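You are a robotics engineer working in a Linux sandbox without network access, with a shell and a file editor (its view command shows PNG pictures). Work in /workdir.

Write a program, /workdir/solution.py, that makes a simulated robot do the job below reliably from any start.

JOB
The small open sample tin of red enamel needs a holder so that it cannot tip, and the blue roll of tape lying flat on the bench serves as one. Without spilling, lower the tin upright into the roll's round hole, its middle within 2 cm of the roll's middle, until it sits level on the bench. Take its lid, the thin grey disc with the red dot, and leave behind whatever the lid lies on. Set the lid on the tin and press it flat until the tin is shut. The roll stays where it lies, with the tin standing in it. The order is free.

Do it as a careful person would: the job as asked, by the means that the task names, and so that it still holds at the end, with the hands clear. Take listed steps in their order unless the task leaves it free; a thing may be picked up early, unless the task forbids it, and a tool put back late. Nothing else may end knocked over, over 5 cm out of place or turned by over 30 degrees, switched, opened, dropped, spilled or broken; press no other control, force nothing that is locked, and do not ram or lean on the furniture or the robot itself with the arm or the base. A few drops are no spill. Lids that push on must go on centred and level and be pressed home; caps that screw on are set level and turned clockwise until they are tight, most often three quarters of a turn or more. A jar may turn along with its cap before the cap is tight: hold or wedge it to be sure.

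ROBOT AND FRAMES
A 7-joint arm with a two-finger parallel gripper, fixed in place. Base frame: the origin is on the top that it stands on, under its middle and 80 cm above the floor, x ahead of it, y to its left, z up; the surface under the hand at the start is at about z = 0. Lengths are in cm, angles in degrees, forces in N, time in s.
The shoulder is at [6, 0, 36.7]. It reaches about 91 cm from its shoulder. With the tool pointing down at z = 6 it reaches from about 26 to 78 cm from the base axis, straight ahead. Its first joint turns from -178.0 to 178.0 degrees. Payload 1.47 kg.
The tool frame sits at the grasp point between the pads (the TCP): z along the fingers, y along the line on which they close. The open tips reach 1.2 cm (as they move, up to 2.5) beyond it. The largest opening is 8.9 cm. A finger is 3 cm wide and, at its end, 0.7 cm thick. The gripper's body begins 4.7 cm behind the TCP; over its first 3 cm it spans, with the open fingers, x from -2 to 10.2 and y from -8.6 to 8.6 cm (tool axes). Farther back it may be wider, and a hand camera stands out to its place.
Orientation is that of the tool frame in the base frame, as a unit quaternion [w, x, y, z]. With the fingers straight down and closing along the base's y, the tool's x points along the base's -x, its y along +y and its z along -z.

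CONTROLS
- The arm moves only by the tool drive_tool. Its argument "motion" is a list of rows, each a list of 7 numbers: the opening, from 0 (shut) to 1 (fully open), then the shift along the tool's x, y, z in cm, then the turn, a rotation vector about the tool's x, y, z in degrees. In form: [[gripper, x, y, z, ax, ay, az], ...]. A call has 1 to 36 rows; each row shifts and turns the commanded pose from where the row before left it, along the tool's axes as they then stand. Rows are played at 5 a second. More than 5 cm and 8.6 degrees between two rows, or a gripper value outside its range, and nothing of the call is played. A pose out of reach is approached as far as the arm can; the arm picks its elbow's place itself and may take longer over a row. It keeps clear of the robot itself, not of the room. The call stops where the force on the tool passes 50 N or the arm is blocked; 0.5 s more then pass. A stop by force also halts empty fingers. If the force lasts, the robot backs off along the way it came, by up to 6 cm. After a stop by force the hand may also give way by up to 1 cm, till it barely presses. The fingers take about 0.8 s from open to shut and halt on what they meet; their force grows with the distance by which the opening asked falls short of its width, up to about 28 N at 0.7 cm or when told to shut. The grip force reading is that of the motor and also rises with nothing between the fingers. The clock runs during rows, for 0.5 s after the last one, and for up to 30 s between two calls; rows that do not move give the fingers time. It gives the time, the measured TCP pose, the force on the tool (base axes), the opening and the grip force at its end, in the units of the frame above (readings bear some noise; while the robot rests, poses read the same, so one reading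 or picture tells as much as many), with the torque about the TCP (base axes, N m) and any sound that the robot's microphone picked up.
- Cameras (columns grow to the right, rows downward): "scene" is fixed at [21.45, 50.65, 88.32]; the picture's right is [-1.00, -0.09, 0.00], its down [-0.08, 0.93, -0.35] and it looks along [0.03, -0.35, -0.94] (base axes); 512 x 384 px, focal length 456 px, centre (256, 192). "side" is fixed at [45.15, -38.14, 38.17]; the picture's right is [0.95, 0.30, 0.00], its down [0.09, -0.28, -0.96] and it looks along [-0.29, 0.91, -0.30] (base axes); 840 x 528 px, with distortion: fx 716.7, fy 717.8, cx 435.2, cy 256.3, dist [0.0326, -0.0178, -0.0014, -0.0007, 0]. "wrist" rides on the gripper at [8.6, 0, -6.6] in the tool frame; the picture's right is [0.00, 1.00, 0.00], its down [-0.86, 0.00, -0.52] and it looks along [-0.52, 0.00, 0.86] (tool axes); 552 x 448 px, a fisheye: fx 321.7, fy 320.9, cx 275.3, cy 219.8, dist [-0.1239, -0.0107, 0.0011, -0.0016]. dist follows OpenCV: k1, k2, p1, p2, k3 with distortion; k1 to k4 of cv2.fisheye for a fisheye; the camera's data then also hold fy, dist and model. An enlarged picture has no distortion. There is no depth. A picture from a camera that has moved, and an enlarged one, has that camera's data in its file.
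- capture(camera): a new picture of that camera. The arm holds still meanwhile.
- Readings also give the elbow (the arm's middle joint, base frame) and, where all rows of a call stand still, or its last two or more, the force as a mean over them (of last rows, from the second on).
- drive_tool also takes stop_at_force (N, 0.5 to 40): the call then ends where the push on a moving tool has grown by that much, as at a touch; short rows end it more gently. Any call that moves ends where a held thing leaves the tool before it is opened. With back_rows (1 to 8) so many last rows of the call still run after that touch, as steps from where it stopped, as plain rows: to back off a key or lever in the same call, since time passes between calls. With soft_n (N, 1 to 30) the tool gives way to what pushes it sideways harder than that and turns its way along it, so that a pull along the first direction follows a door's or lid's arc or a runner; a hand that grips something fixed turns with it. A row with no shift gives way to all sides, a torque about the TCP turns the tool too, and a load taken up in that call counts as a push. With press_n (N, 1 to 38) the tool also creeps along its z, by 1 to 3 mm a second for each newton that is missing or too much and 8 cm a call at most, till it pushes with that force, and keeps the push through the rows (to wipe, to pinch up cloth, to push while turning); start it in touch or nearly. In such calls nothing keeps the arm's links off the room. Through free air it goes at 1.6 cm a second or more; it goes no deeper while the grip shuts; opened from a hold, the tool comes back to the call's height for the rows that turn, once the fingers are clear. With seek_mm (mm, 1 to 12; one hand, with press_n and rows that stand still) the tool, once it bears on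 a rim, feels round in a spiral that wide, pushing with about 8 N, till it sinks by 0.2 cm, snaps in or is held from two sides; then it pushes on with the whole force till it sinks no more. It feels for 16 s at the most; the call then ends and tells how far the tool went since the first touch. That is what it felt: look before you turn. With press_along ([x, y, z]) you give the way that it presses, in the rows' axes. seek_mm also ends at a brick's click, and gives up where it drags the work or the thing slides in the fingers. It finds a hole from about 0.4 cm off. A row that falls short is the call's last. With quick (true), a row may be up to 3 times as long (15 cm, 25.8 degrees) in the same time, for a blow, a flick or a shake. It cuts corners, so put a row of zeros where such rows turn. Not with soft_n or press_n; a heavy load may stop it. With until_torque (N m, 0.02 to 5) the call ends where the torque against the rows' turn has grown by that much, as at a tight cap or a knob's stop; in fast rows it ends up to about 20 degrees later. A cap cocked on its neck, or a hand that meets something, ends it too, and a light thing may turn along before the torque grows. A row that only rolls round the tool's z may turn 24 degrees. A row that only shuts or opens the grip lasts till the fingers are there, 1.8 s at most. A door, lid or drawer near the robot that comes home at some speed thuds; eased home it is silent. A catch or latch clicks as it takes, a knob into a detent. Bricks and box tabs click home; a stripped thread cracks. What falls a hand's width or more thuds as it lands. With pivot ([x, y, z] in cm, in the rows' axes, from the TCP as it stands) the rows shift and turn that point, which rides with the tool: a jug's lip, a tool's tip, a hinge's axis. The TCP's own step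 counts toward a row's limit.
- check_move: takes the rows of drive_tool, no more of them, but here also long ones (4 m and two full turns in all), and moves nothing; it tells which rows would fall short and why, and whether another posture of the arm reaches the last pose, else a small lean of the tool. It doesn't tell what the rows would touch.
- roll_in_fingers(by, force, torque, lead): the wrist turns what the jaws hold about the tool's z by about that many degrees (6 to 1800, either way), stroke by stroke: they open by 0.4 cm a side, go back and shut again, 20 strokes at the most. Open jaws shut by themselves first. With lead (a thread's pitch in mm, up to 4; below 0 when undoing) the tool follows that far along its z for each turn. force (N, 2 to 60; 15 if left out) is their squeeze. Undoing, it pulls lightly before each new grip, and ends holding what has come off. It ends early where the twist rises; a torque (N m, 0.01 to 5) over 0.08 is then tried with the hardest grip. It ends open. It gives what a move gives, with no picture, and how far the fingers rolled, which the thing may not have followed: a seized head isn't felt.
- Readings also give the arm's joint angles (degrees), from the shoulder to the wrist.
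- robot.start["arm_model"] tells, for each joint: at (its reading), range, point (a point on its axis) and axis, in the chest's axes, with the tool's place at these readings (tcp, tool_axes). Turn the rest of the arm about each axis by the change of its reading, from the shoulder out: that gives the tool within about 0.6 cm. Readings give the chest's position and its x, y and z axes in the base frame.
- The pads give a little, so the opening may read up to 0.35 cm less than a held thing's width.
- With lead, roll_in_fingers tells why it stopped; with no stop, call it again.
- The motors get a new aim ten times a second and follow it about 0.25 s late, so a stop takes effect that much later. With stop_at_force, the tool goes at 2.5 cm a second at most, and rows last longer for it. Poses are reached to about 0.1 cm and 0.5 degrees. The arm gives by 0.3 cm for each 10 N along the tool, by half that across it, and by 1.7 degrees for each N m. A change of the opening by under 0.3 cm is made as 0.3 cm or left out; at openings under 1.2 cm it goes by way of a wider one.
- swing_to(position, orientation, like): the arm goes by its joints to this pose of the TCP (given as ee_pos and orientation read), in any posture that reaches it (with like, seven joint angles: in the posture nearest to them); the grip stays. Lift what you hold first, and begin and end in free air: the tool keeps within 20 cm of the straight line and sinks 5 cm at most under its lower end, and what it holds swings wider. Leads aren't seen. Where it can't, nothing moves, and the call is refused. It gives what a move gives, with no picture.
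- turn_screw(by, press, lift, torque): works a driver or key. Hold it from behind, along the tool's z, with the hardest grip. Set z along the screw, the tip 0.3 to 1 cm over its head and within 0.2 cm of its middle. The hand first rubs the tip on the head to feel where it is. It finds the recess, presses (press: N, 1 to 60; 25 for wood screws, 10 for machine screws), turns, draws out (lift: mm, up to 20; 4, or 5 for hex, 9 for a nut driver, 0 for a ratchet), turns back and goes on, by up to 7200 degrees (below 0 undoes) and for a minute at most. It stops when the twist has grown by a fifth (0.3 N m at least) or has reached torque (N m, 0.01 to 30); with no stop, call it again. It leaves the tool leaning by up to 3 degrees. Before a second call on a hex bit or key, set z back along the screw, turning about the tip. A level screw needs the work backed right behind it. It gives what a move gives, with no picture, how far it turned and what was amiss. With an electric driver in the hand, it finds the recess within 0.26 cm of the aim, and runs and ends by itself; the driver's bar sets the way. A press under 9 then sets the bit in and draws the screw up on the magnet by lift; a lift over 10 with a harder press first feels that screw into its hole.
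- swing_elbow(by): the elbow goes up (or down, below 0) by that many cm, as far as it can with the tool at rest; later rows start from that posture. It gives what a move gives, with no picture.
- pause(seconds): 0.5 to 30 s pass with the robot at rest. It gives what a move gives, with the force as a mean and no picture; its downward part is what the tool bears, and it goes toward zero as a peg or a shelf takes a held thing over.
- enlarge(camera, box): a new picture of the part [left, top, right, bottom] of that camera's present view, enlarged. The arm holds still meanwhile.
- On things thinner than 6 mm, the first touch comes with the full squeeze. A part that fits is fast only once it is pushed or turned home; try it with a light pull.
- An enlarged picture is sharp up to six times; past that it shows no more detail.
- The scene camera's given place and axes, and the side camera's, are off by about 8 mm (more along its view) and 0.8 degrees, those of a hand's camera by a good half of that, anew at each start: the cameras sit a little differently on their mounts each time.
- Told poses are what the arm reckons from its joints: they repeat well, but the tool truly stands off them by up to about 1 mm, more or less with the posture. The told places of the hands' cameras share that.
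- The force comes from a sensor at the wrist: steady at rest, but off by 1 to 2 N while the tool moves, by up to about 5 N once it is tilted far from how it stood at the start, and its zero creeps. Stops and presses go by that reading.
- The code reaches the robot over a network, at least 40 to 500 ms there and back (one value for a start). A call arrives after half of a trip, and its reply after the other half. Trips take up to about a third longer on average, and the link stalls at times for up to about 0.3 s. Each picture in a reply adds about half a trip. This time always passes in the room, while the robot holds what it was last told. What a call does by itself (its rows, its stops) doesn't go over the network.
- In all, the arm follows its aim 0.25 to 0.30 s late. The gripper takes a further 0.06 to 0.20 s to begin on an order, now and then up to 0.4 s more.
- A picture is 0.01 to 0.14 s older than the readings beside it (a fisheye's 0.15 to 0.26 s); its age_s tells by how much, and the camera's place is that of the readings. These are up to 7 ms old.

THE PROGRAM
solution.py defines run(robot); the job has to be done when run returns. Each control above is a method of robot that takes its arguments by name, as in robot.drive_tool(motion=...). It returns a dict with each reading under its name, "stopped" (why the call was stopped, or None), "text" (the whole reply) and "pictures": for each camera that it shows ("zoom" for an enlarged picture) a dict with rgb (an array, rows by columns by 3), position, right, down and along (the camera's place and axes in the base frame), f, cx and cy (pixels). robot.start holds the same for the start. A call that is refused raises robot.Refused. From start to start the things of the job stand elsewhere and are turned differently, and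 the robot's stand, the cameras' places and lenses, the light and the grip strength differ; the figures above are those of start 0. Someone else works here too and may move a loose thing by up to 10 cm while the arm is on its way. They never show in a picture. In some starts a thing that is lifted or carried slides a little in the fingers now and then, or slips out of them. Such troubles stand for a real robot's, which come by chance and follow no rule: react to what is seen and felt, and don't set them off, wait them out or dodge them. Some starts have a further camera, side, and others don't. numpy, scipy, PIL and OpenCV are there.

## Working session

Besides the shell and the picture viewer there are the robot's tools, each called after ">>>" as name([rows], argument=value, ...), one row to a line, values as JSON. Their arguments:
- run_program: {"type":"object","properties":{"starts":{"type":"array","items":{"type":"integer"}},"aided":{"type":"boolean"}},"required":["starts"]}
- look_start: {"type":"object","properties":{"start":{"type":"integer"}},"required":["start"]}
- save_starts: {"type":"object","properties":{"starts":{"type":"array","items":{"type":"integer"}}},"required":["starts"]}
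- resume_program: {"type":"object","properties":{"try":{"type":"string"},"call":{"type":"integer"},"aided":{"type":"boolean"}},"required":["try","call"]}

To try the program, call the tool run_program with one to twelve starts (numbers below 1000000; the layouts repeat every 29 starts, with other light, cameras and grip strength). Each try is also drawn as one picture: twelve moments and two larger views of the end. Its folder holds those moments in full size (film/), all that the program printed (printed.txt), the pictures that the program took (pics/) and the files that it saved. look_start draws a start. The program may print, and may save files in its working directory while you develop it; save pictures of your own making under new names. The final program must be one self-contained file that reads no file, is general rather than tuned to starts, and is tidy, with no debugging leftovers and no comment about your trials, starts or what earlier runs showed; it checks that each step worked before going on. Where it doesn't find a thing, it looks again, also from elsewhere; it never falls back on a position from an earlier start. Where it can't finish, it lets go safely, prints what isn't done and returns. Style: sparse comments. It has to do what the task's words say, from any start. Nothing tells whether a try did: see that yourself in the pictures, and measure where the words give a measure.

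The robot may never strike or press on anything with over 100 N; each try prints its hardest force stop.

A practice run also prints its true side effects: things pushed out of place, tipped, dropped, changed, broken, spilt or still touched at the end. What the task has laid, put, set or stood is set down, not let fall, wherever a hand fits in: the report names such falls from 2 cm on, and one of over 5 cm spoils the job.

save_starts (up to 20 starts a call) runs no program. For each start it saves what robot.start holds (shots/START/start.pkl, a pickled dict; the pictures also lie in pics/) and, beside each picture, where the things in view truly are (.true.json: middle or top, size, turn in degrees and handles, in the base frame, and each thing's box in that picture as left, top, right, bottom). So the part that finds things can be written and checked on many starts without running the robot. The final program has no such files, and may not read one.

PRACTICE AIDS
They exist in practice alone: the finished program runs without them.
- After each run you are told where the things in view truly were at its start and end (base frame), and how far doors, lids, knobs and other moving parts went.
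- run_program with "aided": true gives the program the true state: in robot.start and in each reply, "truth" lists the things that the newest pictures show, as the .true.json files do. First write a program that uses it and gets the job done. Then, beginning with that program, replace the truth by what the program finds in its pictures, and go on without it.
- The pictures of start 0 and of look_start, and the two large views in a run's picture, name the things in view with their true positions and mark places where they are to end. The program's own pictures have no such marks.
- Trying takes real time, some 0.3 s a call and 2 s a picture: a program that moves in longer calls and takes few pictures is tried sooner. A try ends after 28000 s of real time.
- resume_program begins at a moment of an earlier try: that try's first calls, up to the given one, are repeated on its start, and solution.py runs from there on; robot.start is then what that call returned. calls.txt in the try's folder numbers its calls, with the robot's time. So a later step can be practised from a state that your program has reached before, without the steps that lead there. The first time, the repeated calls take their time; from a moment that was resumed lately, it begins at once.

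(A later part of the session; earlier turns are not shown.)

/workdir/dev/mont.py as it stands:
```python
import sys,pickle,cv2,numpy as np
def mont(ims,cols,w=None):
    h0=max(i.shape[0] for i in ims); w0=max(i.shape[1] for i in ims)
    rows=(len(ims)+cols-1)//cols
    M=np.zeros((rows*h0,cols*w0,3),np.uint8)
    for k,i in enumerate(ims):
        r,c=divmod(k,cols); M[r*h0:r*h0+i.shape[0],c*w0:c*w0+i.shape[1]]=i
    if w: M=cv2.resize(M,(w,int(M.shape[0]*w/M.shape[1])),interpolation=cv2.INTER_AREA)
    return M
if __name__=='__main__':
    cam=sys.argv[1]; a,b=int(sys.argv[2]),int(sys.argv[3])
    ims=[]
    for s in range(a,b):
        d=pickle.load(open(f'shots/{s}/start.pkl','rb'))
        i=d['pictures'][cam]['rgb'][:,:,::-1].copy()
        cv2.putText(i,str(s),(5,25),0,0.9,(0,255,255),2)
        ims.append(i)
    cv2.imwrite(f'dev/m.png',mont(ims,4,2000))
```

```bash
cd /workdir && ls . src dev runs && cat build.sh && cat src/a_head.py src/b_vision.py
```

```text
.:
__pycache__
build.sh
dev
pics
runs
shots
solution.py
src
start0

dev:
ba.py
e1.py
e2.py
e3.py
lay.py
lib0.py
m.png
m1.png
m2.png
mont.py
mp.py
summ.py
t_detect.py
z_debug.py

runs:
003_start0
004_start0
005_start0
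006_start0
006_start7

src:
a_head.py
b_vision.py
c_arm.py
d_job.py
#!/bin/bash
cd /workdir
cat src/a_head.py src/b_vision.py src/c_arm.py src/d_job.py "$@" > solution.py && python3 -m py_compile solution.py && echo built $(wc -l < solution.py)
"""Shut the enamel tin with its lid, then stand it in the roll of tape.

The lid goes on first, so that the tin is never carried open. Lengths are in cm.
"""
from collections import namedtuple

import cv2
import numpy as np
from scipy.ndimage import gaussian_filter1d, map_coordinates
from scipy.optimize import least_squares
from scipy.spatial.transform import Rotation

UP = np.array([0.0, 0.0, 1.0])

# Each thing is measured by one coloured circle: the lid's dot, the tin's mouth, the roll's core.
CIRCLE = {"lid": 1.10, "tin": 2.94, "roll": 4.11}
OUTER = {"lid": 3.55, "tin": 3.6, "roll": 5.6, "support": 3.3}
MOUTH_Z = 6.75
ROLL_Z = 2.53
DOT_OVER_BASE = 0.24
DOT_Z_SHUT = 7.42


# ---------------------------------------------------------------- vision

Circle = namedtuple("Circle", "centre normal view pixels")


def unit(v):
    return v / np.linalg.norm(v)


def flat(a, b):
    return float(np.hypot(a[0] - b[0], a[1] - b[1]))


def at(p, z):
    return np.array([p[0], p[1], z], float)


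def slant(normal):
    return float(np.degrees(np.arccos(np.clip(normal[2], -1, 1))))


class View:
    """A picture with its camera; fix is the mount's error (shift, turn in degrees) in camera axes."""

    def __init__(self, pic, fix=None):
        self.pic = pic
        self.place = np.array(pic["position"], float)
        self.axes = np.array([pic["right"], pic["down"], pic["along"]], float).T
        if fix is not None:
            self.place = self.place + self.axes @ fix[:3]
            self.axes = self.axes @ Rotation.from_rotvec(fix[3:6], degrees=True).as_matrix()
        self.focal = np.array([pic["f"], pic.get("fy", pic["f"])])
        self.middle = np.array([pic["cx"], pic["cy"]])
        self.size = np.array(pic["rgb"].shape[1::-1])

    def project(self, points):
        c = (points - self.place) @ self.axes
        xy = c[..., :2] / np.maximum(c[..., 2:], 1e-3)
        r = np.maximum(np.linalg.norm(xy, axis=-1, keepdims=True), 1e-9)
        k = self.pic.get("dist")
        if self.pic.get("model") == "fisheye":
            t = np.arctan(r)
            xy = xy / r * t * (1 + k[0] * t**2 + k[1] * t**4 + k[2] * t**6 + k[3] * t**8)
        elif k is not None:
            r = np.minimum(r, 1.0)
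            xy = xy * (1 + k[0] * r**2 + k[1] * r**4 + k[4] * r**6)
        return self.middle + self.focal * xy

    def sample(self, image, points):
        """The image's values where the points appear; NaN outside the picture."""
        uv = self.project(points)
        return map_coordinates(image, [uv[..., 1], uv[..., 0]], order=1, cval=np.nan)

    def rays(self, pixels):
        """Lines of sight of an enlarged (undistorted) picture."""
        return np.c_[(pixels - self.middle) / self.focal, np.ones(len(pixels))] @ self.axes.T

    def on_plane(self, pixels, point, normal=UP):
        d = self.rays(pixels)
        return self.place + d * ((point - self.place) @ normal / (d @ normal))[:, None]

    def colours(self):
        """Soft masks of red, blue and grey."""
        r, g, b = np.moveaxis(self.pic["rgb"].astype(np.float32), 2, 0)
        high, low = np.maximum(np.maximum(r, g), b), np.minimum(np.minimum(r, g), b)
        return {"red": np.clip(((r - g - abs(g - b)) / (r + 15) - 0.16) / 0.14, 0, 1),
                "blue": np.clip(((b - np.maximum(r, g)) / (b + 15) - 0.14) / 0.14, 0, 1),
                "grey": np.clip((0.45 - (high - low) / (high + 15)) / 0.15, 0, 1)}


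# Rings of (colour, inner radius, outer radius, weight) as seen from above, and the least score.
PATTERN = {
    "roll": ([("blue", 4.3, 5.4, 1), ("blue", 0, 3.5, -1), ("blue", 7.5, 9, -1)], 0.42),
    "tin": ([("red", 0, 2.7, 1), ("red", 3.1, 3.6, -0.7)], 0.5),
    "lid": ([("red", 0, 0.9, 1), ("red", 1.5, 3.2, -3), ("grey", 1.6, 3.2, 0.5)], 1.0),
}


def detect(view, kind, heights, near, span, cell):
    """Best match of a thing's pattern within span of near, as (score, position)."""
    rings, _ = PATTERN[kind]
    colours = view.colours()
    pad = int(np.ceil(max(ring[2] for ring in rings) / cell))
    n = int(span / cell) + pad
    x, y = np.meshgrid(*[np.arange(-n, n + 1) * cell] * 2)
    radius = np.hypot(x, y)[n - pad:n + pad + 1, n - pad:n + pad + 1]
    best = (-1.0, None)
    for z in heights:
        grid = np.dstack([x + near[0], y + near[1], np.full_like(x, z)])
        top = {c: np.nan_to_num(view.sample(colours[c], grid)) for c in {ring[0] for ring in rings}}
        score = 0
        for colour, inner, outer, weight in rings:
            kernel = ((radius >= inner) & (radius <= outer)).astype(np.float32)
            score = score + weight * cv2.filter2D(top[colour], -1, kernel / kernel.sum())
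        score[(np.hypot(x, y) > span) | (np.hypot(grid[..., 0], grid[..., 1]) < 20)] = -1
        peak = np.unravel_index(np.argmax(score), score.shape)
        if score[peak] > best[0]:
            best = (float(score[peak]), grid[peak])
    return best


def trace(view, kind, centre, normal, band):
    """Pixels of the colour edge that runs within band of a thing's circle."""
    rgb = view.pic["rgb"].astype(np.float32)
    level = rgb[..., 0] - rgb[..., 2 if kind == "roll" else 1]
    side = unit(np.cross(normal, [0, 1, 0]))
    angle = np.linspace(0, 2 * np.pi, 180, endpoint=False)
    spokes = np.outer(np.cos(angle), side) + np.outer(np.sin(angle), np.cross(normal, side))
    along = CIRCLE[kind] + np.arange(-band, band, 0.01)
    profile = view.sample(level, centre + along[None, :, None] * spokes[:, None, :])
    fall = np.nan_to_num(-gaussian_filter1d(profile, 2.5, axis=1, order=1, mode="nearest"))
    peak = np.clip(fall.argmax(axis=1), 1, len(along) - 2)
    before, top, after = (fall[np.arange(len(angle)), peak + k] for k in (-1, 0, 1))
    shift = np.clip(0.5 * (before - after) / np.minimum(before - 2 * top + after, -1e-6), -1, 1)
    edge = (along[peak] + 0.01 * shift)[:, None]
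    mask = view.colours()["blue" if kind == "roll" else "red"]
    inside, outside = (view.sample(mask, centre + (edge + d) * spokes) for d in (-0.13, 0.13))
    contrast = outside - inside if kind == "roll" else inside - outside
    return view.project(centre + edge * spokes)[contrast > 0.5]


def misfit(view, pixels, centre, normal, radius):
    return np.linalg.norm(view.on_plane(pixels, centre, normal) - centre, axis=1) - radius


def fit_ring(view, kind, guess, least, slack=0.06):
    """The level circle of the tin or the roll near guess; least is the share that must be seen."""
    centre, radius = np.array(guess, float), CIRCLE[kind]
    pixels = trace(view, kind, centre, UP, 0.8)
    if len(pixels) < 180 * least:
        return None
    steps = np.arange(-0.8, 0.81, 0.04)
    trials = centre[:2] + np.dstack(np.meshgrid(steps, steps)).reshape(-1, 2)
    off = np.linalg.norm(view.on_plane(pixels, centre)[None, :, :2] - trials[:, None], axis=2) - radius
    centre[:2] = trials[np.exp(-(off / slack) ** 2).sum(axis=1).argmax()]
    pixels = trace(view, kind, centre, UP, 0.1 + 2 * slack)
    for limit in (2 * slack, slack):
        pixels = pixels[abs(misfit(view, pixels, centre, UP, radius)) < limit]
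        if len(pixels) < 180 * least:
            return None
        centre[:2] = least_squares(lambda c: misfit(view, pixels, at(c, guess[2]), UP, radius),
                                   centre[:2], loss="soft_l1", f_scale=slack / 3).x
    return Circle(centre, UP, view, pixels)


def fit_dot(view, guess, within):
    """Place and normal of the lid's dot, whose true size gives its distance."""
    radius = CIRCLE["lid"]
    colours = view.colours()
    mask = (cv2.GaussianBlur(colours["red"], (0, 0), 1.5) > 0.5).astype(np.uint8)
    found = []
    for outline in cv2.findContours(mask, cv2.RETR_EXTERNAL, cv2.CHAIN_APPROX_NONE)[0]:
        if cv2.contourArea(outline) < 150:
            continue
        outline = outline[:, 0].astype(float)
        spot = view.on_plane(outline, guess)
        middle = (spot.max(axis=0) + spot.min(axis=0)) / 2
        centre = view.place + (middle - view.place) * radius / np.linalg.norm(spot - middle, axis=1).mean()
        if np.linalg.norm(centre - guess) > within + 3:
            continue

        def solve(pixels, start):
            return least_squares(lambda v: misfit(view, pixels, v[:3], unit(np.r_[v[3:], 1]), radius),
                                 start, loss="soft_l1", f_scale=0.02)

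        pose = solve(outline[::max(1, len(outline) // 120)], np.r_[centre, 0, 0]).x
        pixels = trace(view, "lid", pose[:3], unit(np.r_[pose[3:], 1]), 0.25)
        if len(pixels) < 110:
            continue
        fit = solve(pixels, pose)
        good = abs(fit.fun) < 0.03
        if good.sum() >= 110 and np.linalg.norm(fit.x[:3] - guess) < within:
            found.append(Circle(fit.x[:3], unit(np.r_[fit.x[3:], 1]), view, pixels[good]))
    return min(found, key=lambda c: np.linalg.norm(c.centre - guess), default=None)


def adjust(circles, kind, fix=None):
    """One level circle through several views, and the camera's fix unless that is given.

    Returns the circle's centre, the fix and the worst view's median misfit.
    """
    def parts(v):
        mount = v[4:] if fix is None else fix
        return [misfit(View(c.view.pic, mount), c.pixels, v[:3], UP, v[3]) for c in circles]

    start = np.r_[circles[-1].centre, CIRCLE[kind], np.zeros(6 if fix is None else 0)]
    pull = np.r_[0, 0, 0.02, 2.0, [0.02] * (len(start) - 4)]
    v = least_squares(lambda v: np.r_[np.concatenate(parts(v)), pull * (v - start)],
                      start, loss="soft_l1", f_scale=0.03).x
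    return v[:3], (v[4:] if fix is None else fix), max(np.median(abs(p)) for p in parts(v))
```

```bash
cd /workdir && cat src/c_arm.py dev/z_debug.py
```

```text
# ---------------------------------------------------------------- arm

FULL_OPENING = 8.87
PAD_HALF = 1.45
TIP_PINCH = 1.90
TIP_SHUT = 2.45


class Unfinished(Exception):
    """The job cannot go on."""


    """The present step has to be begun anew."""


class Slipped(Again):
    """The held thing has left the fingers."""


def frame(heading, lean):
    """Tool axes with the camera toward heading and the fingers leaning that way."""
    return Rotation.from_euler("ZY", [heading, -lean], degrees=True).as_matrix() @ np.diag([1.0, -1, -1])


def ahead(heading):
    return np.array([np.cos(np.radians(heading)), np.sin(np.radians(heading)), 0])


def wrap(angle):
    return (angle + 180) % 360 - 180


class Arm:
    """Moves the tool by position, heading and lean, and keeps track of the commanded pose."""

    def __init__(self, robot):
        self.robot = robot
        self.now = robot.start
        self.opening = 1.0
        self.held = None
        self.sounds = []
        model = self.now["arm_model"]
        joints = np.array(model["point"])
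        self.shoulder = np.array(self.now["chest position"]) + joints[1]
        self.span = np.linalg.norm(joints[3] - joints[1]) + np.linalg.norm(joints[5] - joints[3])
        self.hand_length = float((model["tcp"] - joints[5]) @ model["tool_axes"][2])
        self.hand_offset = np.sqrt(np.sum((model["tcp"] - joints[5]) ** 2) - self.hand_length**2)
        self.resync()

    @property
    def tcp(self):
        return np.array(self.now["ee_pos"], float)

    @property
    def axes(self):
        return Rotation.from_quat(np.roll(self.now["orientation"], -1)).as_matrix()

    @property
    def force(self):
        return np.array(self.now.get("mean force", self.now["force"]), float)

    def resync(self):
        self.p, self.R = self.tcp, self.axes
        rolled = self.bearing(self.p) - self.now["joint angles"][6]
        self.heading = rolled + wrap(np.degrees(np.arctan2(self.R[0, 1], -self.R[1, 1])) - rolled)
        self.lean = float(np.degrees(np.arcsin(self.R[2, 0])))

    def bearing(self, p):
        return float(np.degrees(np.arctan2(p[1] - self.shoulder[1], p[0] - self.shoulder[0])))

    def reaches(self, p, lean, margin=1.5):
        s, c = np.sin(np.radians(lean)), np.cos(np.radians(lean))
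        out = flat(p, self.shoulder) - self.hand_length * s - self.hand_offset * c
        up = p[2] + self.hand_length * c - self.hand_offset * s - self.shoulder[2]
        return np.hypot(out, up) < self.span - margin

    def lean_for(self, *points):
        """The least lean with which all points are reached."""
        for margin in (1.5, 0.5):
            for lean in (0, *range(10, 48, 3)):
                if all(self.reaches(p, lean, margin) for p in points):
                    return lean
        raise Unfinished("a thing lies out of the arm's reach")

    def take_in(self, reply):
        self.now = reply
        self.sounds.append(str(reply.get("heard", "")))
        if self.held and (reply["grip_force"] < 4 or reply["gripper_width"] < 6.3):
            name, self.held = self.held, None
            self.resync()
            raise Slipped(f"the {name} slipped out of the fingers")

    def play(self, rows, **options):
        motion = [[self.opening, *map(float, row)] for row in rows]
        self.take_in(self.robot.drive_tool(motion=motion, **options))
        return self.now["stopped"]

    def rest(self, rows=2):
        self.play([np.zeros(6)] * rows)

    def jaws(self, width, rows=2):
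        self.opening = float(np.clip(width / FULL_OPENING, 0, 1))
        self.rest(rows)

    def let_go(self, width=8.0):
        self.held = None
        self.jaws(width, 3)

    def move(self, goal, heading=None, lean=None, step=3.5, touch=None):
        """Go straight to a pose. With touch (N) the move ends at contact; tells if it did."""
        start = np.r_[self.p, self.heading, self.lean]
        end = np.r_[goal, self.heading if heading is None else heading, self.lean if lean is None else lean]
        turn = np.hypot(*(end - start)[3:]) + 0.5
        count = int(np.ceil(max(np.linalg.norm((end - start)[:3]) / step, turn / min(7.5, 3 * max(step, 1)))))
        speed = np.ones(count) if touch or count < 3 else np.r_[0.3, 0.7, np.ones(count - 1), 0.7, 0.3]
        path = [start + (end - start) * share for share in np.cumsum(speed) / speed.sum()]
        options = {"stop_at_force": touch} if touch else {}
        for first in range(0, len(path), 34):
            rows, origin = [], self.p
            for pose in path[first:first + 34]:
                p, R = pose[:3], frame(*pose[3:])
                rows.append(np.r_[self.R.T @ (p - self.p),
                                  Rotation.from_matrix(self.R.T @ R).as_rotvec(degrees=True)])
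                self.p, self.R, self.heading, self.lean = p, R, pose[3], pose[4]
            stopped = self.play(rows + [np.zeros(6)] * (0 if touch else 2), **options)
            if stopped and touch and turn < 1:
                line = unit(self.p - origin)
                self.p = origin + line * (line @ (self.tcp - origin))
                return True
            if stopped or (not touch and np.linalg.norm(self.tcp - self.p) > 0.8):
                self.resync()
                raise Again(f"a move fell short: {stopped}")
        return False

    def shove(self, goal, count=1):
        """A short move in contact, where the tool stays behind its command."""
        stopped = self.play([np.r_[self.R.T @ (goal - self.p) / count, 0, 0, 0]] * count)
        self.p = goal
        if stopped:
            self.resync()
            raise Again(f"a push was cut short: {stopped}")

    def settle(self, goal):
        """Go to a near point and take out what the joints' friction leaves over."""
        self.move(goal, step=1.0)
        for _ in range(2):
            error = goal - self.tcp
            if np.hypot(*error[:2]) < 0.06:
                break
            self.move(self.p + 0.7 * at(error, 0), step=1.0)

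    def rise(self, z, step=2.0):
        if self.p[2] < z - 0.05:
            self.move(at(self.p, z), step=step)

    def travel(self, goal, heading, lean, step=3.5):
        """Go to a pose without sinking on the way, and round the arm's own stand."""
        self.rise(min(goal[2], self.p[2] + 8), step)
        level = max(goal[2], min(self.p[2], 20))
        if abs(self.bearing(goal) - self.bearing(self.p)) > 80:
            between = (self.bearing(goal) + self.bearing(self.p)) / 2
            self.move(at(self.shoulder + 42 * ahead(between), level), between, min(lean, self.lean), step)
        if level > goal[2] + 0.05 and flat(goal, self.p) > 8 and self.reaches(at(goal, level), lean):
            self.move(at(goal, level), heading, lean, step)
        self.move(goal, heading, lean, step)

    def unfold(self):
        """Rise and take the posture with the elbow up and the camera outward."""
        self.move(at(self.p, max(self.p[2], 34)))
        heading = self.bearing(self.p)
        goal = at(self.shoulder + 42 * ahead(heading), 34)
        try:
            self.take_in(self.robot.swing_to(
                position=goal.tolist(), like=[heading, -5, 0, 120, 0, 65, 0],
                orientation=np.roll(Rotation.from_matrix(frame(heading, 0)).as_quat(), 1).tolist()))
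            self.resync()
            if np.linalg.norm(self.tcp - goal) < 0.5:
                self.p, self.R, self.heading, self.lean = goal, frame(heading, 0), heading, 0
        except self.robot.Refused:
            self.move(goal, heading, 0)


import pickle, traceback, time
np.set_printoptions(precision=3, suppress=True, linewidth=200)
_KNOWN = ['stopped', 'text', 't', 'ee_pos', 'orientation', 'force', 'wrist_torque', 'gripper_width', 'grip_force', 'joint angles', 'elbow', "joints allow a turn about the tool's z of", 'chest position', 'chest axes', 'truth', 'pictures', 'mean force']
class _Spy:
    def __init__(s, robot):
        s._r = robot; s.start = robot.start; s.Refused = robot.Refused; s.n = 0; s.log = []; s.truth = {}; s.lines = []
    def __getattr__(s, name):
        def call(**kw):
            import sys
            f = sys._getframe(1); stack = []
            while f and len(stack) < 6:
                stack.append(f.f_code.co_name); f = f.f_back
            r = getattr(s._r, name)(**kw); s.n += 1
            s.log.append((s.n, name, kw, {k: ({c: {a: b for a, b in p.items() if a != "rgb"} for c, p in v.items()} if k == "pictures" else v) for k, v in r.items()}))
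            where = "<".join(x for x in stack if x not in ("play", "run", "_run0", "work", "<module>"))
            if "ee_pos" in r:
                extra = {k: v for k, v in r.items() if k not in _KNOWN and not k.startswith("stopped")}
                s.lines.append(" ".join(map(str, (s.n, where, r["t"], r["ee_pos"], "F", r["force"], r["wrist_torque"], "w", r["gripper_width"], r["grip_force"], r["joint angles"], (r["stopped"] or "")[:110], extra or ""))))
                if extra or (r["stopped"] and "as much as was asked" not in r["stopped"]): print("   #", s.n, where, r["t"], (r["stopped"] or "")[:160], extra)
            else:
                s.lines.append(f"{s.n} {where} {name} {kw}")
            for t in r.get("truth", []):
                if t["name"] in ("lid", "small enamel tin", "masking tape", "kitchen timer"):
                    v = (t["centre"], t.get("tilt"))
                    if s.truth.get(t["name"]) != v:
                        s.truth[t["name"]] = v; s.lines.append(f"      TRUE {t['name']} {v}")
            return r
        return call
_run0 = run
def run(robot):
    spy = _Spy(robot)
    def say(self, *w):
        line = " ".join(str(np.round(x, 3)) if isinstance(x, (float, np.ndarray)) else str(x) for x in w)
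        print(spy.n, line); spy.lines.append("   >> " + line)
    Job.say = say
    try:
        _run0(spy)
    except Exception:
        traceback.print_exc(); print(traceback.format_exc())
    finally:
        open("trace.txt", "w").write("\n".join(spy.lines) + "\n")
        pickle.dump(spy.log, open("log.pkl", "wb"))
```

```bash
cd /workdir && cat src/d_job.py
```

```text
# ---------------------------------------------------------------- job

class Job:
    def __init__(self, robot):
        self.robot = robot
        self.arm = Arm(robot)
        self.fix = None
        self.bench = 0.0
        self.known = {}
        self.shut = False
        self.housed = False
        pic = robot.start["pictures"]["wrist"]
        told = View(pic)
        self.lens = pic
        self.mount = self.arm.axes.T @ (told.place - self.arm.tcp), self.arm.axes.T @ told.axes

    # ---- looking

    def capture(self, camera):
        pic = self.robot.capture(camera=camera)["pictures"][camera]
        return View(pic, self.fix if camera == "wrist" else None)

    def enlarge(self, centre, radius):
        axes = self.arm.axes @ self.mount[1]
        view = View(dict(self.lens, position=self.arm.tcp + self.arm.axes @ self.mount[0],
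                         right=axes[:, 0], down=axes[:, 1], along=axes[:, 2]), self.fix)
        uv = view.project(np.array([centre + radius * ahead(a) for a in range(0, 360, 20)]))
        half = max(np.ptp(uv, axis=0).max() / 2, 46)
        middle = np.clip((uv.max(axis=0) + uv.min(axis=0)) / 2, 30, view.size - 30)
        box = np.r_[np.maximum(middle - half, 0), np.minimum(middle + half, view.size)]
        reply = self.robot.enlarge(camera="wrist", box=[int(v) for v in box])
        return View(reply["pictures"]["zoom"], self.fix)

    def heights(self, kind):
        if kind == "lid":
            return self.bench + np.array([DOT_Z_SHUT] if self.shut else [6.5, 3.3, 0.3, 10])
        return [self.bench + (ROLL_Z if kind == "roll" else MOUTH_Z)]

    def spot(self, view, kind, near=None, span=None):
        """Rough place of a thing in a whole picture, or None."""
        if near is None:
            near, span = view.place, 1.3 * view.place[2]
            if view.place[2] > 60:
                near, span = self.arm.shoulder, 95
        for z in self.heights(kind):
            score, place = detect(view, kind, [z], near, span, 0.3 if span > 20 else 0.15)
            if score > PATTERN[kind][1]:
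                return place
        return None

    def measure(self, kind, guess, within=2.0, least=0.4):
        """A thing's circle from an enlarged hand picture, or None."""
        if kind == "lid":
            return fit_dot(self.enlarge(guess, 1.6 + 0.6 * within), guess, within)
        view = self.enlarge(guess, CIRCLE[kind] + 1.5)
        return fit_ring(view, kind, guess, least, 0.06 if self.fix is not None else 0.15)

    def search(self, kind):
        """Look for a thing with both cameras, from more and more places."""
        arm = self.arm
        last = self.known.pop(kind, None)
        middle = np.mean([arm.bearing(p) for p in (*self.known.values(), arm.p if last is None else last)])
        height = 18 if arm.held else 32
        spots = [None] + [(r, middle + turn) for r, turn in
                          ((50, 0), (42, -35), (42, 35), (60, 20), (60, -20), (45, -70), (45, 70))]
        for place in spots:
            if place:
                heading = float(np.clip(place[1], -100, 100))
                arm.rise(height if not arm.held else 14)
                arm.travel(at(arm.shoulder + place[0] * ahead(heading), height), heading,
                           arm.lean if arm.held else 15 * (place[0] > 45))
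            for camera in ("scene", "wrist"):
                found = self.spot(self.capture(camera), kind)
                if found is not None:
                    self.known[kind] = found
                    return
        raise Unfinished(f"the {kind} was not found")

    def study(self, kind):
        """Go over a thing, following it if it has moved, and measure it."""
        arm = self.arm
        for attempt in range(6):
                self.search(kind)
            guess = self.known[kind]
            heading = arm.bearing(guess)
            goal = at(guess - 4 * ahead(heading), max(guess[2] + 11, 17))
            if flat(goal, arm.shoulder) < 26:
                goal = at(arm.shoulder + 26 * ahead(heading), goal[2])
            lean = arm.lean_for(goal)
            arm.travel(goal, heading + (0 if lean else (0, 0, 30, -30, 60, -60)[attempt]), lean)
            found = self.spot(self.capture("wrist"), kind, guess, 14)
            if found is None:
                self.search(kind)
                continue
            self.known[kind] = found
            if flat(found, guess) < 5:
                circle = self.measure(kind, found, within=5)
                if circle:
                    self.known[kind] = circle.centre
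                    return circle
        raise Unfinished(f"the {kind} could not be measured")

    def calibrate(self):
        """Find how the hand camera really sits, from views all round one thing."""
        arm = self.arm
        for attempt in range(4):
            kinds = sorted(("tin", "roll"), key=lambda k: abs(flat(self.known[k], arm.shoulder) - 50))
            kind = kinds[attempt // 2]
            circles = [self.study(kind)]
            centre, bearing = self.known[kind], arm.bearing(self.known[kind])
            for turn, lean, back, z in ((-85, 0, 2, 15), (0, 0, 2, 15), (85, 0, 2, 15),
                                        (0, 28, 0, 17), (0, 0, 0, 26)):
                goal = at(centre - back * ahead(bearing + turn), z)
                if not arm.reaches(goal, lean):
                    continue
                arm.move(goal, bearing + turn, lean)
                view = self.enlarge(centre, CIRCLE[kind] + 2.5)
                score, found = detect(view, kind, [centre[2]], centre, 2.5, 0.1)
                circle = fit_ring(view, kind, found, 0.4, 0.15)
                if circle:
                    circles.append(circle)
            if len(circles) >= 5:
                centre, fix, worst = adjust(circles, kind)
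                self.say("calib", kind, len(circles), centre, fix, worst)
                if worst < 0.05:
                    self.fix, self.known[kind] = fix, centre
                    self.bench = centre[2] - (ROLL_Z if kind == "roll" else MOUTH_Z)
                    return
        raise Unfinished("the hand camera could not be calibrated")

    def say(self, *words):
        pass

    # ---- handling

    def heading_at(self, place, lean, *others):
        """The heading nearest to straight out at which the fingers clear the other things."""
        bearing = self.arm.bearing(place)

        def merit(turn):
            out, side = ahead(bearing + turn), ahead(bearing + turn + 90)
            fingers = [place + x * out + y * side for x in (-1.6, 0, 1.6) for y in (-6.2, -4.4, 4.4, 6.2)]
            gaps = [flat(f, self.known[k]) - OUTER[k] for f in fingers for k in others if k in self.known]
            return min(gaps + [2.0]) - abs(turn) / 150

        return bearing + max(range(-15, 16, 15) if lean else range(-90, 91, 15), key=merit)

    def pinch_point(self, heading, lean, depth):
        """From the TCP to the middle of a lid that the fingers' lowest corners pass by depth."""
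        t = np.radians(lean)
        corner = frame(heading, lean) @ [-PAD_HALF, 0, TIP_PINCH]
        reach = min(depth / max(np.tan(t), 1e-6), 2 * PAD_HALF * np.cos(t))
        return corner + depth * UP + ahead(heading) * (reach - depth * np.tan(t)) / 2

    def in_hand(self):
        """Measure the dot of the lid in the fingers."""
        dot = self.measure("lid", self.arm.tcp + self.arm.axes @ self.dot_in_hand, within=2.5)
        if dot:
            self.dot_in_hand = self.arm.axes.T @ (dot.centre - self.arm.tcp)
            self.say("in hand", self.dot_in_hand, self.arm.axes.T @ dot.normal)
        return dot

    def take_lid(self, shallow):
        arm = self.arm
        arm.jaws(FULL_OPENING)
        first = self.study("lid")
        dot = first.centre
        tin = self.known["tin"]
        lean = arm.lean_for(dot + 2 * UP, at(dot, 13), at(tin, 9), at(tin, 13))
        heading = self.heading_at(dot, lean, *([] if flat(dot, tin) < 4 else ["tin"]),
                                  *(["roll", "support"] if dot[2] < 4 else []))
        depth = 0.14 if shallow else min(0.5 + PAD_HALF * np.sin(np.radians(lean)), 0.75)
        offset = self.pinch_point(heading, lean, depth) + (DOT_OVER_BASE - 0.2) * UP
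        arm.travel(at(dot - offset, max(dot[2] - offset[2] + 2.2, 10.5)), heading, lean)
        second = self.measure("lid", dot)
        if not second or np.linalg.norm(second.centre - dot) > 0.5:
            raise Again("the lid has moved")
        dot = self.known["lid"] = adjust([first, second], "lid", self.fix)[0]
        self.say("lid", first.centre, second.centre, dot, slant(first.normal), slant(second.normal))
        self.known.setdefault("support", dot)
        arm.jaws(8.3)
        arm.settle(dot - offset + 1.3 * UP)
        if arm.move(arm.p - 1.3 * UP, step=0.25, touch=2.5):
            raise Again("the fingers met something beside the lid")
        empty = arm.force[2]
        arm.jaws(7.5)
        arm.jaws(6.6, 4)
        if not (6.7 < arm.now["gripper_width"] < 7.25 and arm.now["grip_force"] > 6):
            raise Again("the lid was not gripped")
        arm.held = "lid"
        self.dot_in_hand = arm.axes.T @ (dot - arm.tcp)
        self.in_hand()
        self.origin = arm.p, arm.heading, arm.lean
        arm.move(arm.p + 0.8 * UP, step=0.4)
        if empty - arm.force[2] > 1.2:
            raise Again("something came up with the lid")
        arm.move(at(arm.p, self.bench + 9.8 - offset[2]), step=1.0)

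    def seat_lid(self):
        arm = self.arm
        for attempt in range(5):
            tin = self.known["tin"]
            heading = self.heading_at(tin, arm.lean, "support")
            offset = frame(heading, arm.lean) @ self.dot_in_hand
            hover = at(tin, self.bench + 9.8) - offset
            if not arm.reaches(hover, arm.lean, 0.5):
                raise Again("the tin is out of reach with this grip")
            arm.travel(hover - 5 * ahead(heading) + 1.5 * UP, heading, arm.lean, step=2.5)
            found = self.spot(self.capture("wrist"), "tin", tin, 13)
            mouth = None if found is None else self.measure("tin", found)
            if found is None:
                self.search("tin")
            else:
                self.known["tin"] = mouth.centre if mouth else found
            if not mouth or flat(mouth.centre, tin) > 3:
                continue
            tin = mouth.centre
            arm.move(at(tin, self.bench + 9.8) - offset, step=1.5)
            again = self.measure("tin", tin, least=0.12)
            self.say("tin", tin, again and (again.centre, len(again.pixels)))
            if again and flat(again.centre, tin) < 0.25:
                break
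        else:
            raise Again("the tin could not be measured under the lid")
        dot = self.in_hand()
        if not dot or slant(dot.normal) > 8:
            raise Again("the lid has turned in the fingers")
        seat = at(tin, self.bench + DOT_Z_SHUT + 0.13) - (dot.centre - arm.tcp)
        arm.settle(seat + 1.0 * UP)
        touched = arm.move(arm.p - 1.3 * UP, step=0.12, touch=2.0)
        self.say("seat", touched, arm.tcp - seat)
        arm.let_go(7.6)
        arm.jaws(FULL_OPENING)
        arm.move(arm.p + 3.5 * UP, step=1.5)
        dot = self.measure("lid", at(tin, self.bench + DOT_Z_SHUT))
        if not dot:
            raise Again("the lid is not on the tin")
        self.known["lid"] = dot.centre
        self.say("seated", dot.centre - tin, slant(dot.normal))
        if flat(dot.centre, tin) > 0.4 or slant(dot.normal) > 5:
            raise Again("the lid lies askew on the tin")

    def press_lid(self):
        """Press the lid's middle with the shut fingers; tells whether it snapped home."""
        arm = self.arm
        dot = self.known["lid"]
        lean = arm.lean_for(dot + 1.5 * UP, dot + 6 * UP)
        heading = arm.bearing(dot) if lean else arm.heading
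        tip = frame(heading, lean) @ [-PAD_HALF if lean else 0, 0, TIP_SHUT]
        arm.move(dot - tip + 2.5 * UP, heading, lean)
        arm.jaws(0)
        arm.settle(dot - tip + 0.9 * UP)
        zero, heard = arm.force, len(arm.sounds)
        if not arm.move(arm.p - 1.3 * UP, step=0.15, touch=2.0):
            raise Again("the fingers did not meet the lid")
        start = arm.p
        for _ in range(14):
            push = arm.force - zero
            if push[2] > 34:
                break
            goal = arm.p + 0.012 * at(push, 0) - np.clip(0.025 * (37 - push[2]), 0.08, 0.3) * UP
            arm.shove(goal)
        self.say("press", push, arm.sounds[heard:])
        arm.shove(start + 0.5 * UP, 5)
        arm.move(start + 3.5 * UP)
        arm.jaws(FULL_OPENING)
        return any("snap" in sound or "click" in sound for sound in arm.sounds[heard:])

    def shut_tin(self, attempt):
        self.take_lid(shallow=self.known["lid"][2] < 1 or flat(self.known["lid"], self.known["tin"]) < 4)
        self.seat_lid()
        self.shut = self.press_lid()

    def take_tin(self):
        arm = self.arm
        arm.jaws(FULL_OPENING)
        roll = self.study("roll").centre
        first = self.study("lid")
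        dot = first.centre
        lean = arm.lean_for(at(dot, 5), at(dot, 11), at(roll, 5), at(roll, 11))
        heading = self.heading_at(dot, lean, "support")
        arm.travel(at(dot, self.bench + 11), heading, lean)
        second = self.measure("lid", dot)
        if not second or np.linalg.norm(second.centre - dot) > 0.5:
            raise Again("the tin has moved")
        dot = self.known["lid"] = adjust([first, second], "lid", self.fix)[0]
        self.say("shut dot", dot, slant(second.normal))
        grip = at(dot - frame(heading, lean) @ [0, 0, 0.0], self.bench + 5.4)
        arm.settle(at(grip, arm.p[2] - 1))
        if arm.move(at(arm.p, grip[2]), step=0.4, touch=3.0):
            raise Again("the fingers met something beside the tin")
        empty = arm.force[2]
        arm.jaws(7.6)
        arm.jaws(6.0, 4)
        if not (6.8 < arm.now["gripper_width"] < 7.4 and arm.now["grip_force"] > 6):
            raise Again("the tin was not gripped")
        arm.held = "tin"
        self.dot_in_hand = arm.axes.T @ (dot - arm.tcp)
        standing = self.in_hand()
        self.upright = arm.axes.T @ standing.normal
        self.origin = arm.p, arm.heading, arm.lean
        arm.move(arm.p + 3.3 * UP, step=0.8)
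        self.say("weight", empty - arm.force[2])
        self.in_hand()

    def lower_tin(self):
        arm = self.arm
        for attempt in range(5):
            roll = self.known["roll"]
            heading = self.heading_at(roll, arm.lean, "support")
            offset = frame(heading, arm.lean) @ self.dot_in_hand
            arm.move(at(roll - offset, arm.p[2]), heading, step=2.0)
            core = self.measure("roll", roll, least=0.2)
            self.say("roll", roll, core and (core.centre, len(core.pixels)))
            if core and flat(core.centre, roll) < 0.3:
                break
            found = self.spot(self.capture("wrist"), "roll", roll, 13)
            if found is None:
                raise Again("the roll has moved")
            self.known["roll"] = found
        else:
            raise Again("the roll could not be measured under the tin")
        dot = self.in_hand()
        foot = dot.centre - DOT_Z_SHUT * UP
        seat = at(core.centre, self.bench) - (foot - arm.tcp)
        arm.settle(seat + 2.95 * UP)
        touched = arm.move(arm.p - 3.3 * UP, step=0.15, touch=2.5)
        self.say("lowered", touched, arm.tcp - seat)
        if not touched or arm.tcp[2] - seat[2] > 0.5:
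            raise Again("the tin did not reach the bench")
        arm.let_go()
        arm.jaws(FULL_OPENING)
        arm.move(at(arm.p, self.bench + 11), step=1.0)
        self.known["lid"] = at(core.centre, self.bench + DOT_Z_SHUT)

    def house_tin(self, attempt):
        self.take_tin()
        self.lower_tin()
        dot = self.study("lid")
        core = self.measure("roll", self.known["roll"], least=0.15)
        self.say("end", dot.centre, slant(dot.normal), core and core.centre)
        self.housed = bool(core) and flat(core.centre, dot.centre) < 1 and slant(dot.normal) < 6

    def recover(self):
        arm = self.arm
        if arm.held:
            p, heading, lean = self.origin
            arm.rise(p[2] + 3.3)
            arm.move(at(p, arm.p[2]), heading, lean, step=2.0)
            arm.move(p - 0.3 * UP, step=0.2, touch=2.0)
        arm.let_go(FULL_OPENING)
        arm.rise(self.bench + 13)

    def work(self):
        arm = self.arm
        scene = View(self.robot.start["pictures"]["scene"])
        for kind in CIRCLE:
            found = self.spot(scene, kind)
            if found is not None:
                self.known[kind] = found
        arm.unfold()
        for kind in CIRCLE:
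                self.search(kind)
        self.calibrate()
        for attempt in range(12):
            try:
                if not self.shut:
                    self.shut_tin(attempt)
                elif not self.housed:
                    self.house_tin(attempt)
                else:
                    return
            except Again as trouble:
                print(f"Beginning the step again: {trouble}.")
                self.recover()
        raise Unfinished("too many attempts")


def run(robot):
    job = Job(robot)
    try:
        job.work()
        print("Done: the tin is shut and stands in the roll.")
    except (Unfinished, Again) as trouble:
        job.recover()
        print("Not done:", trouble)
```

```bash
cd /workdir && cat dev/mp.py && ls runs/006_start7/pics | head -80 && python3 dev/mp.py 3 runs/006_start7/pics/043_zoom.png runs/006_start7/pics/045_wrist.png runs/006_start7/pics/046_zoom.png runs/006_start7/pics/048_zoom.png 2>&1 | tail -3
```

```text
import sys,cv2,os
sys.path.insert(0,'/workdir/dev')
from mont import mont
cols=int(sys.argv[1]); ims=[]
for f in sys.argv[2:]:
    i=cv2.imread(f); cv2.putText(i,os.path.basename(f)[:-4],(5,18),0,0.55,(0,255,255),1); ims.append(i)
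M=mont(ims,cols)
if M.shape[1]>2000: M=cv2.resize(M,(2000,int(M.shape[0]*2000/M.shape[1])),interpolation=cv2.INTER_AREA)
cv2.imwrite('/workdir/dev/m.png',M)
000_scene.json
000_scene.png
000_side.json
000_side.png
000_wrist.json
000_wrist.png
007_wrist.json
007_wrist.png
008_zoom.json
008_zoom.png
011_zoom.json
011_zoom.png
013_zoom.json
013_zoom.png
016_zoom.json
016_zoom.png
018_zoom.json
018_zoom.png
021_zoom.json
021_zoom.png
026_wrist.json
026_wrist.png
027_zoom.json
027_zoom.png
029_zoom.json
029_zoom.png
038_zoom.json
038_zoom.png
045_wrist.json
045_wrist.png
046_zoom.json
046_zoom.png
048_zoom.json
048_zoom.png
052_wrist.json
052_wrist.png
053_zoom.json
053_zoom.png
055_zoom.json
055_zoom.png
059_wrist.json
059_wrist.png
060_zoom.json
060_zoom.png
063_zoom.json
063_zoom.png
066_wrist.json
066_wrist.png
067_zoom.json
067_zoom.png
070_zoom.json
070_zoom.png
073_wrist.json
073_wrist.png
074_zoom.json
074_zoom.png
077_zoom.json
077_zoom.png
087_wrist.json
087_wrist.png
088_zoom.json
088_zoom.png
090_zoom.json
090_zoom.png
098_zoom.json
098_zoom.png
104_wrist.json
104_wrist.png
105_zoom.json
105_zoom.png
108_zoom.json
108_zoom.png
111_wrist.json
111_wrist.png
112_zoom.json
112_zoom.png
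115_zoom.json
115_zoom.png
118_wrist.json
118_wrist.png
    h0=max(i.shape[0] for i in ims); w0=max(i.shape[1] for i in ims)
           ^^^^^^^
AttributeError: 'NoneType' object has no attribute 'shape'
```

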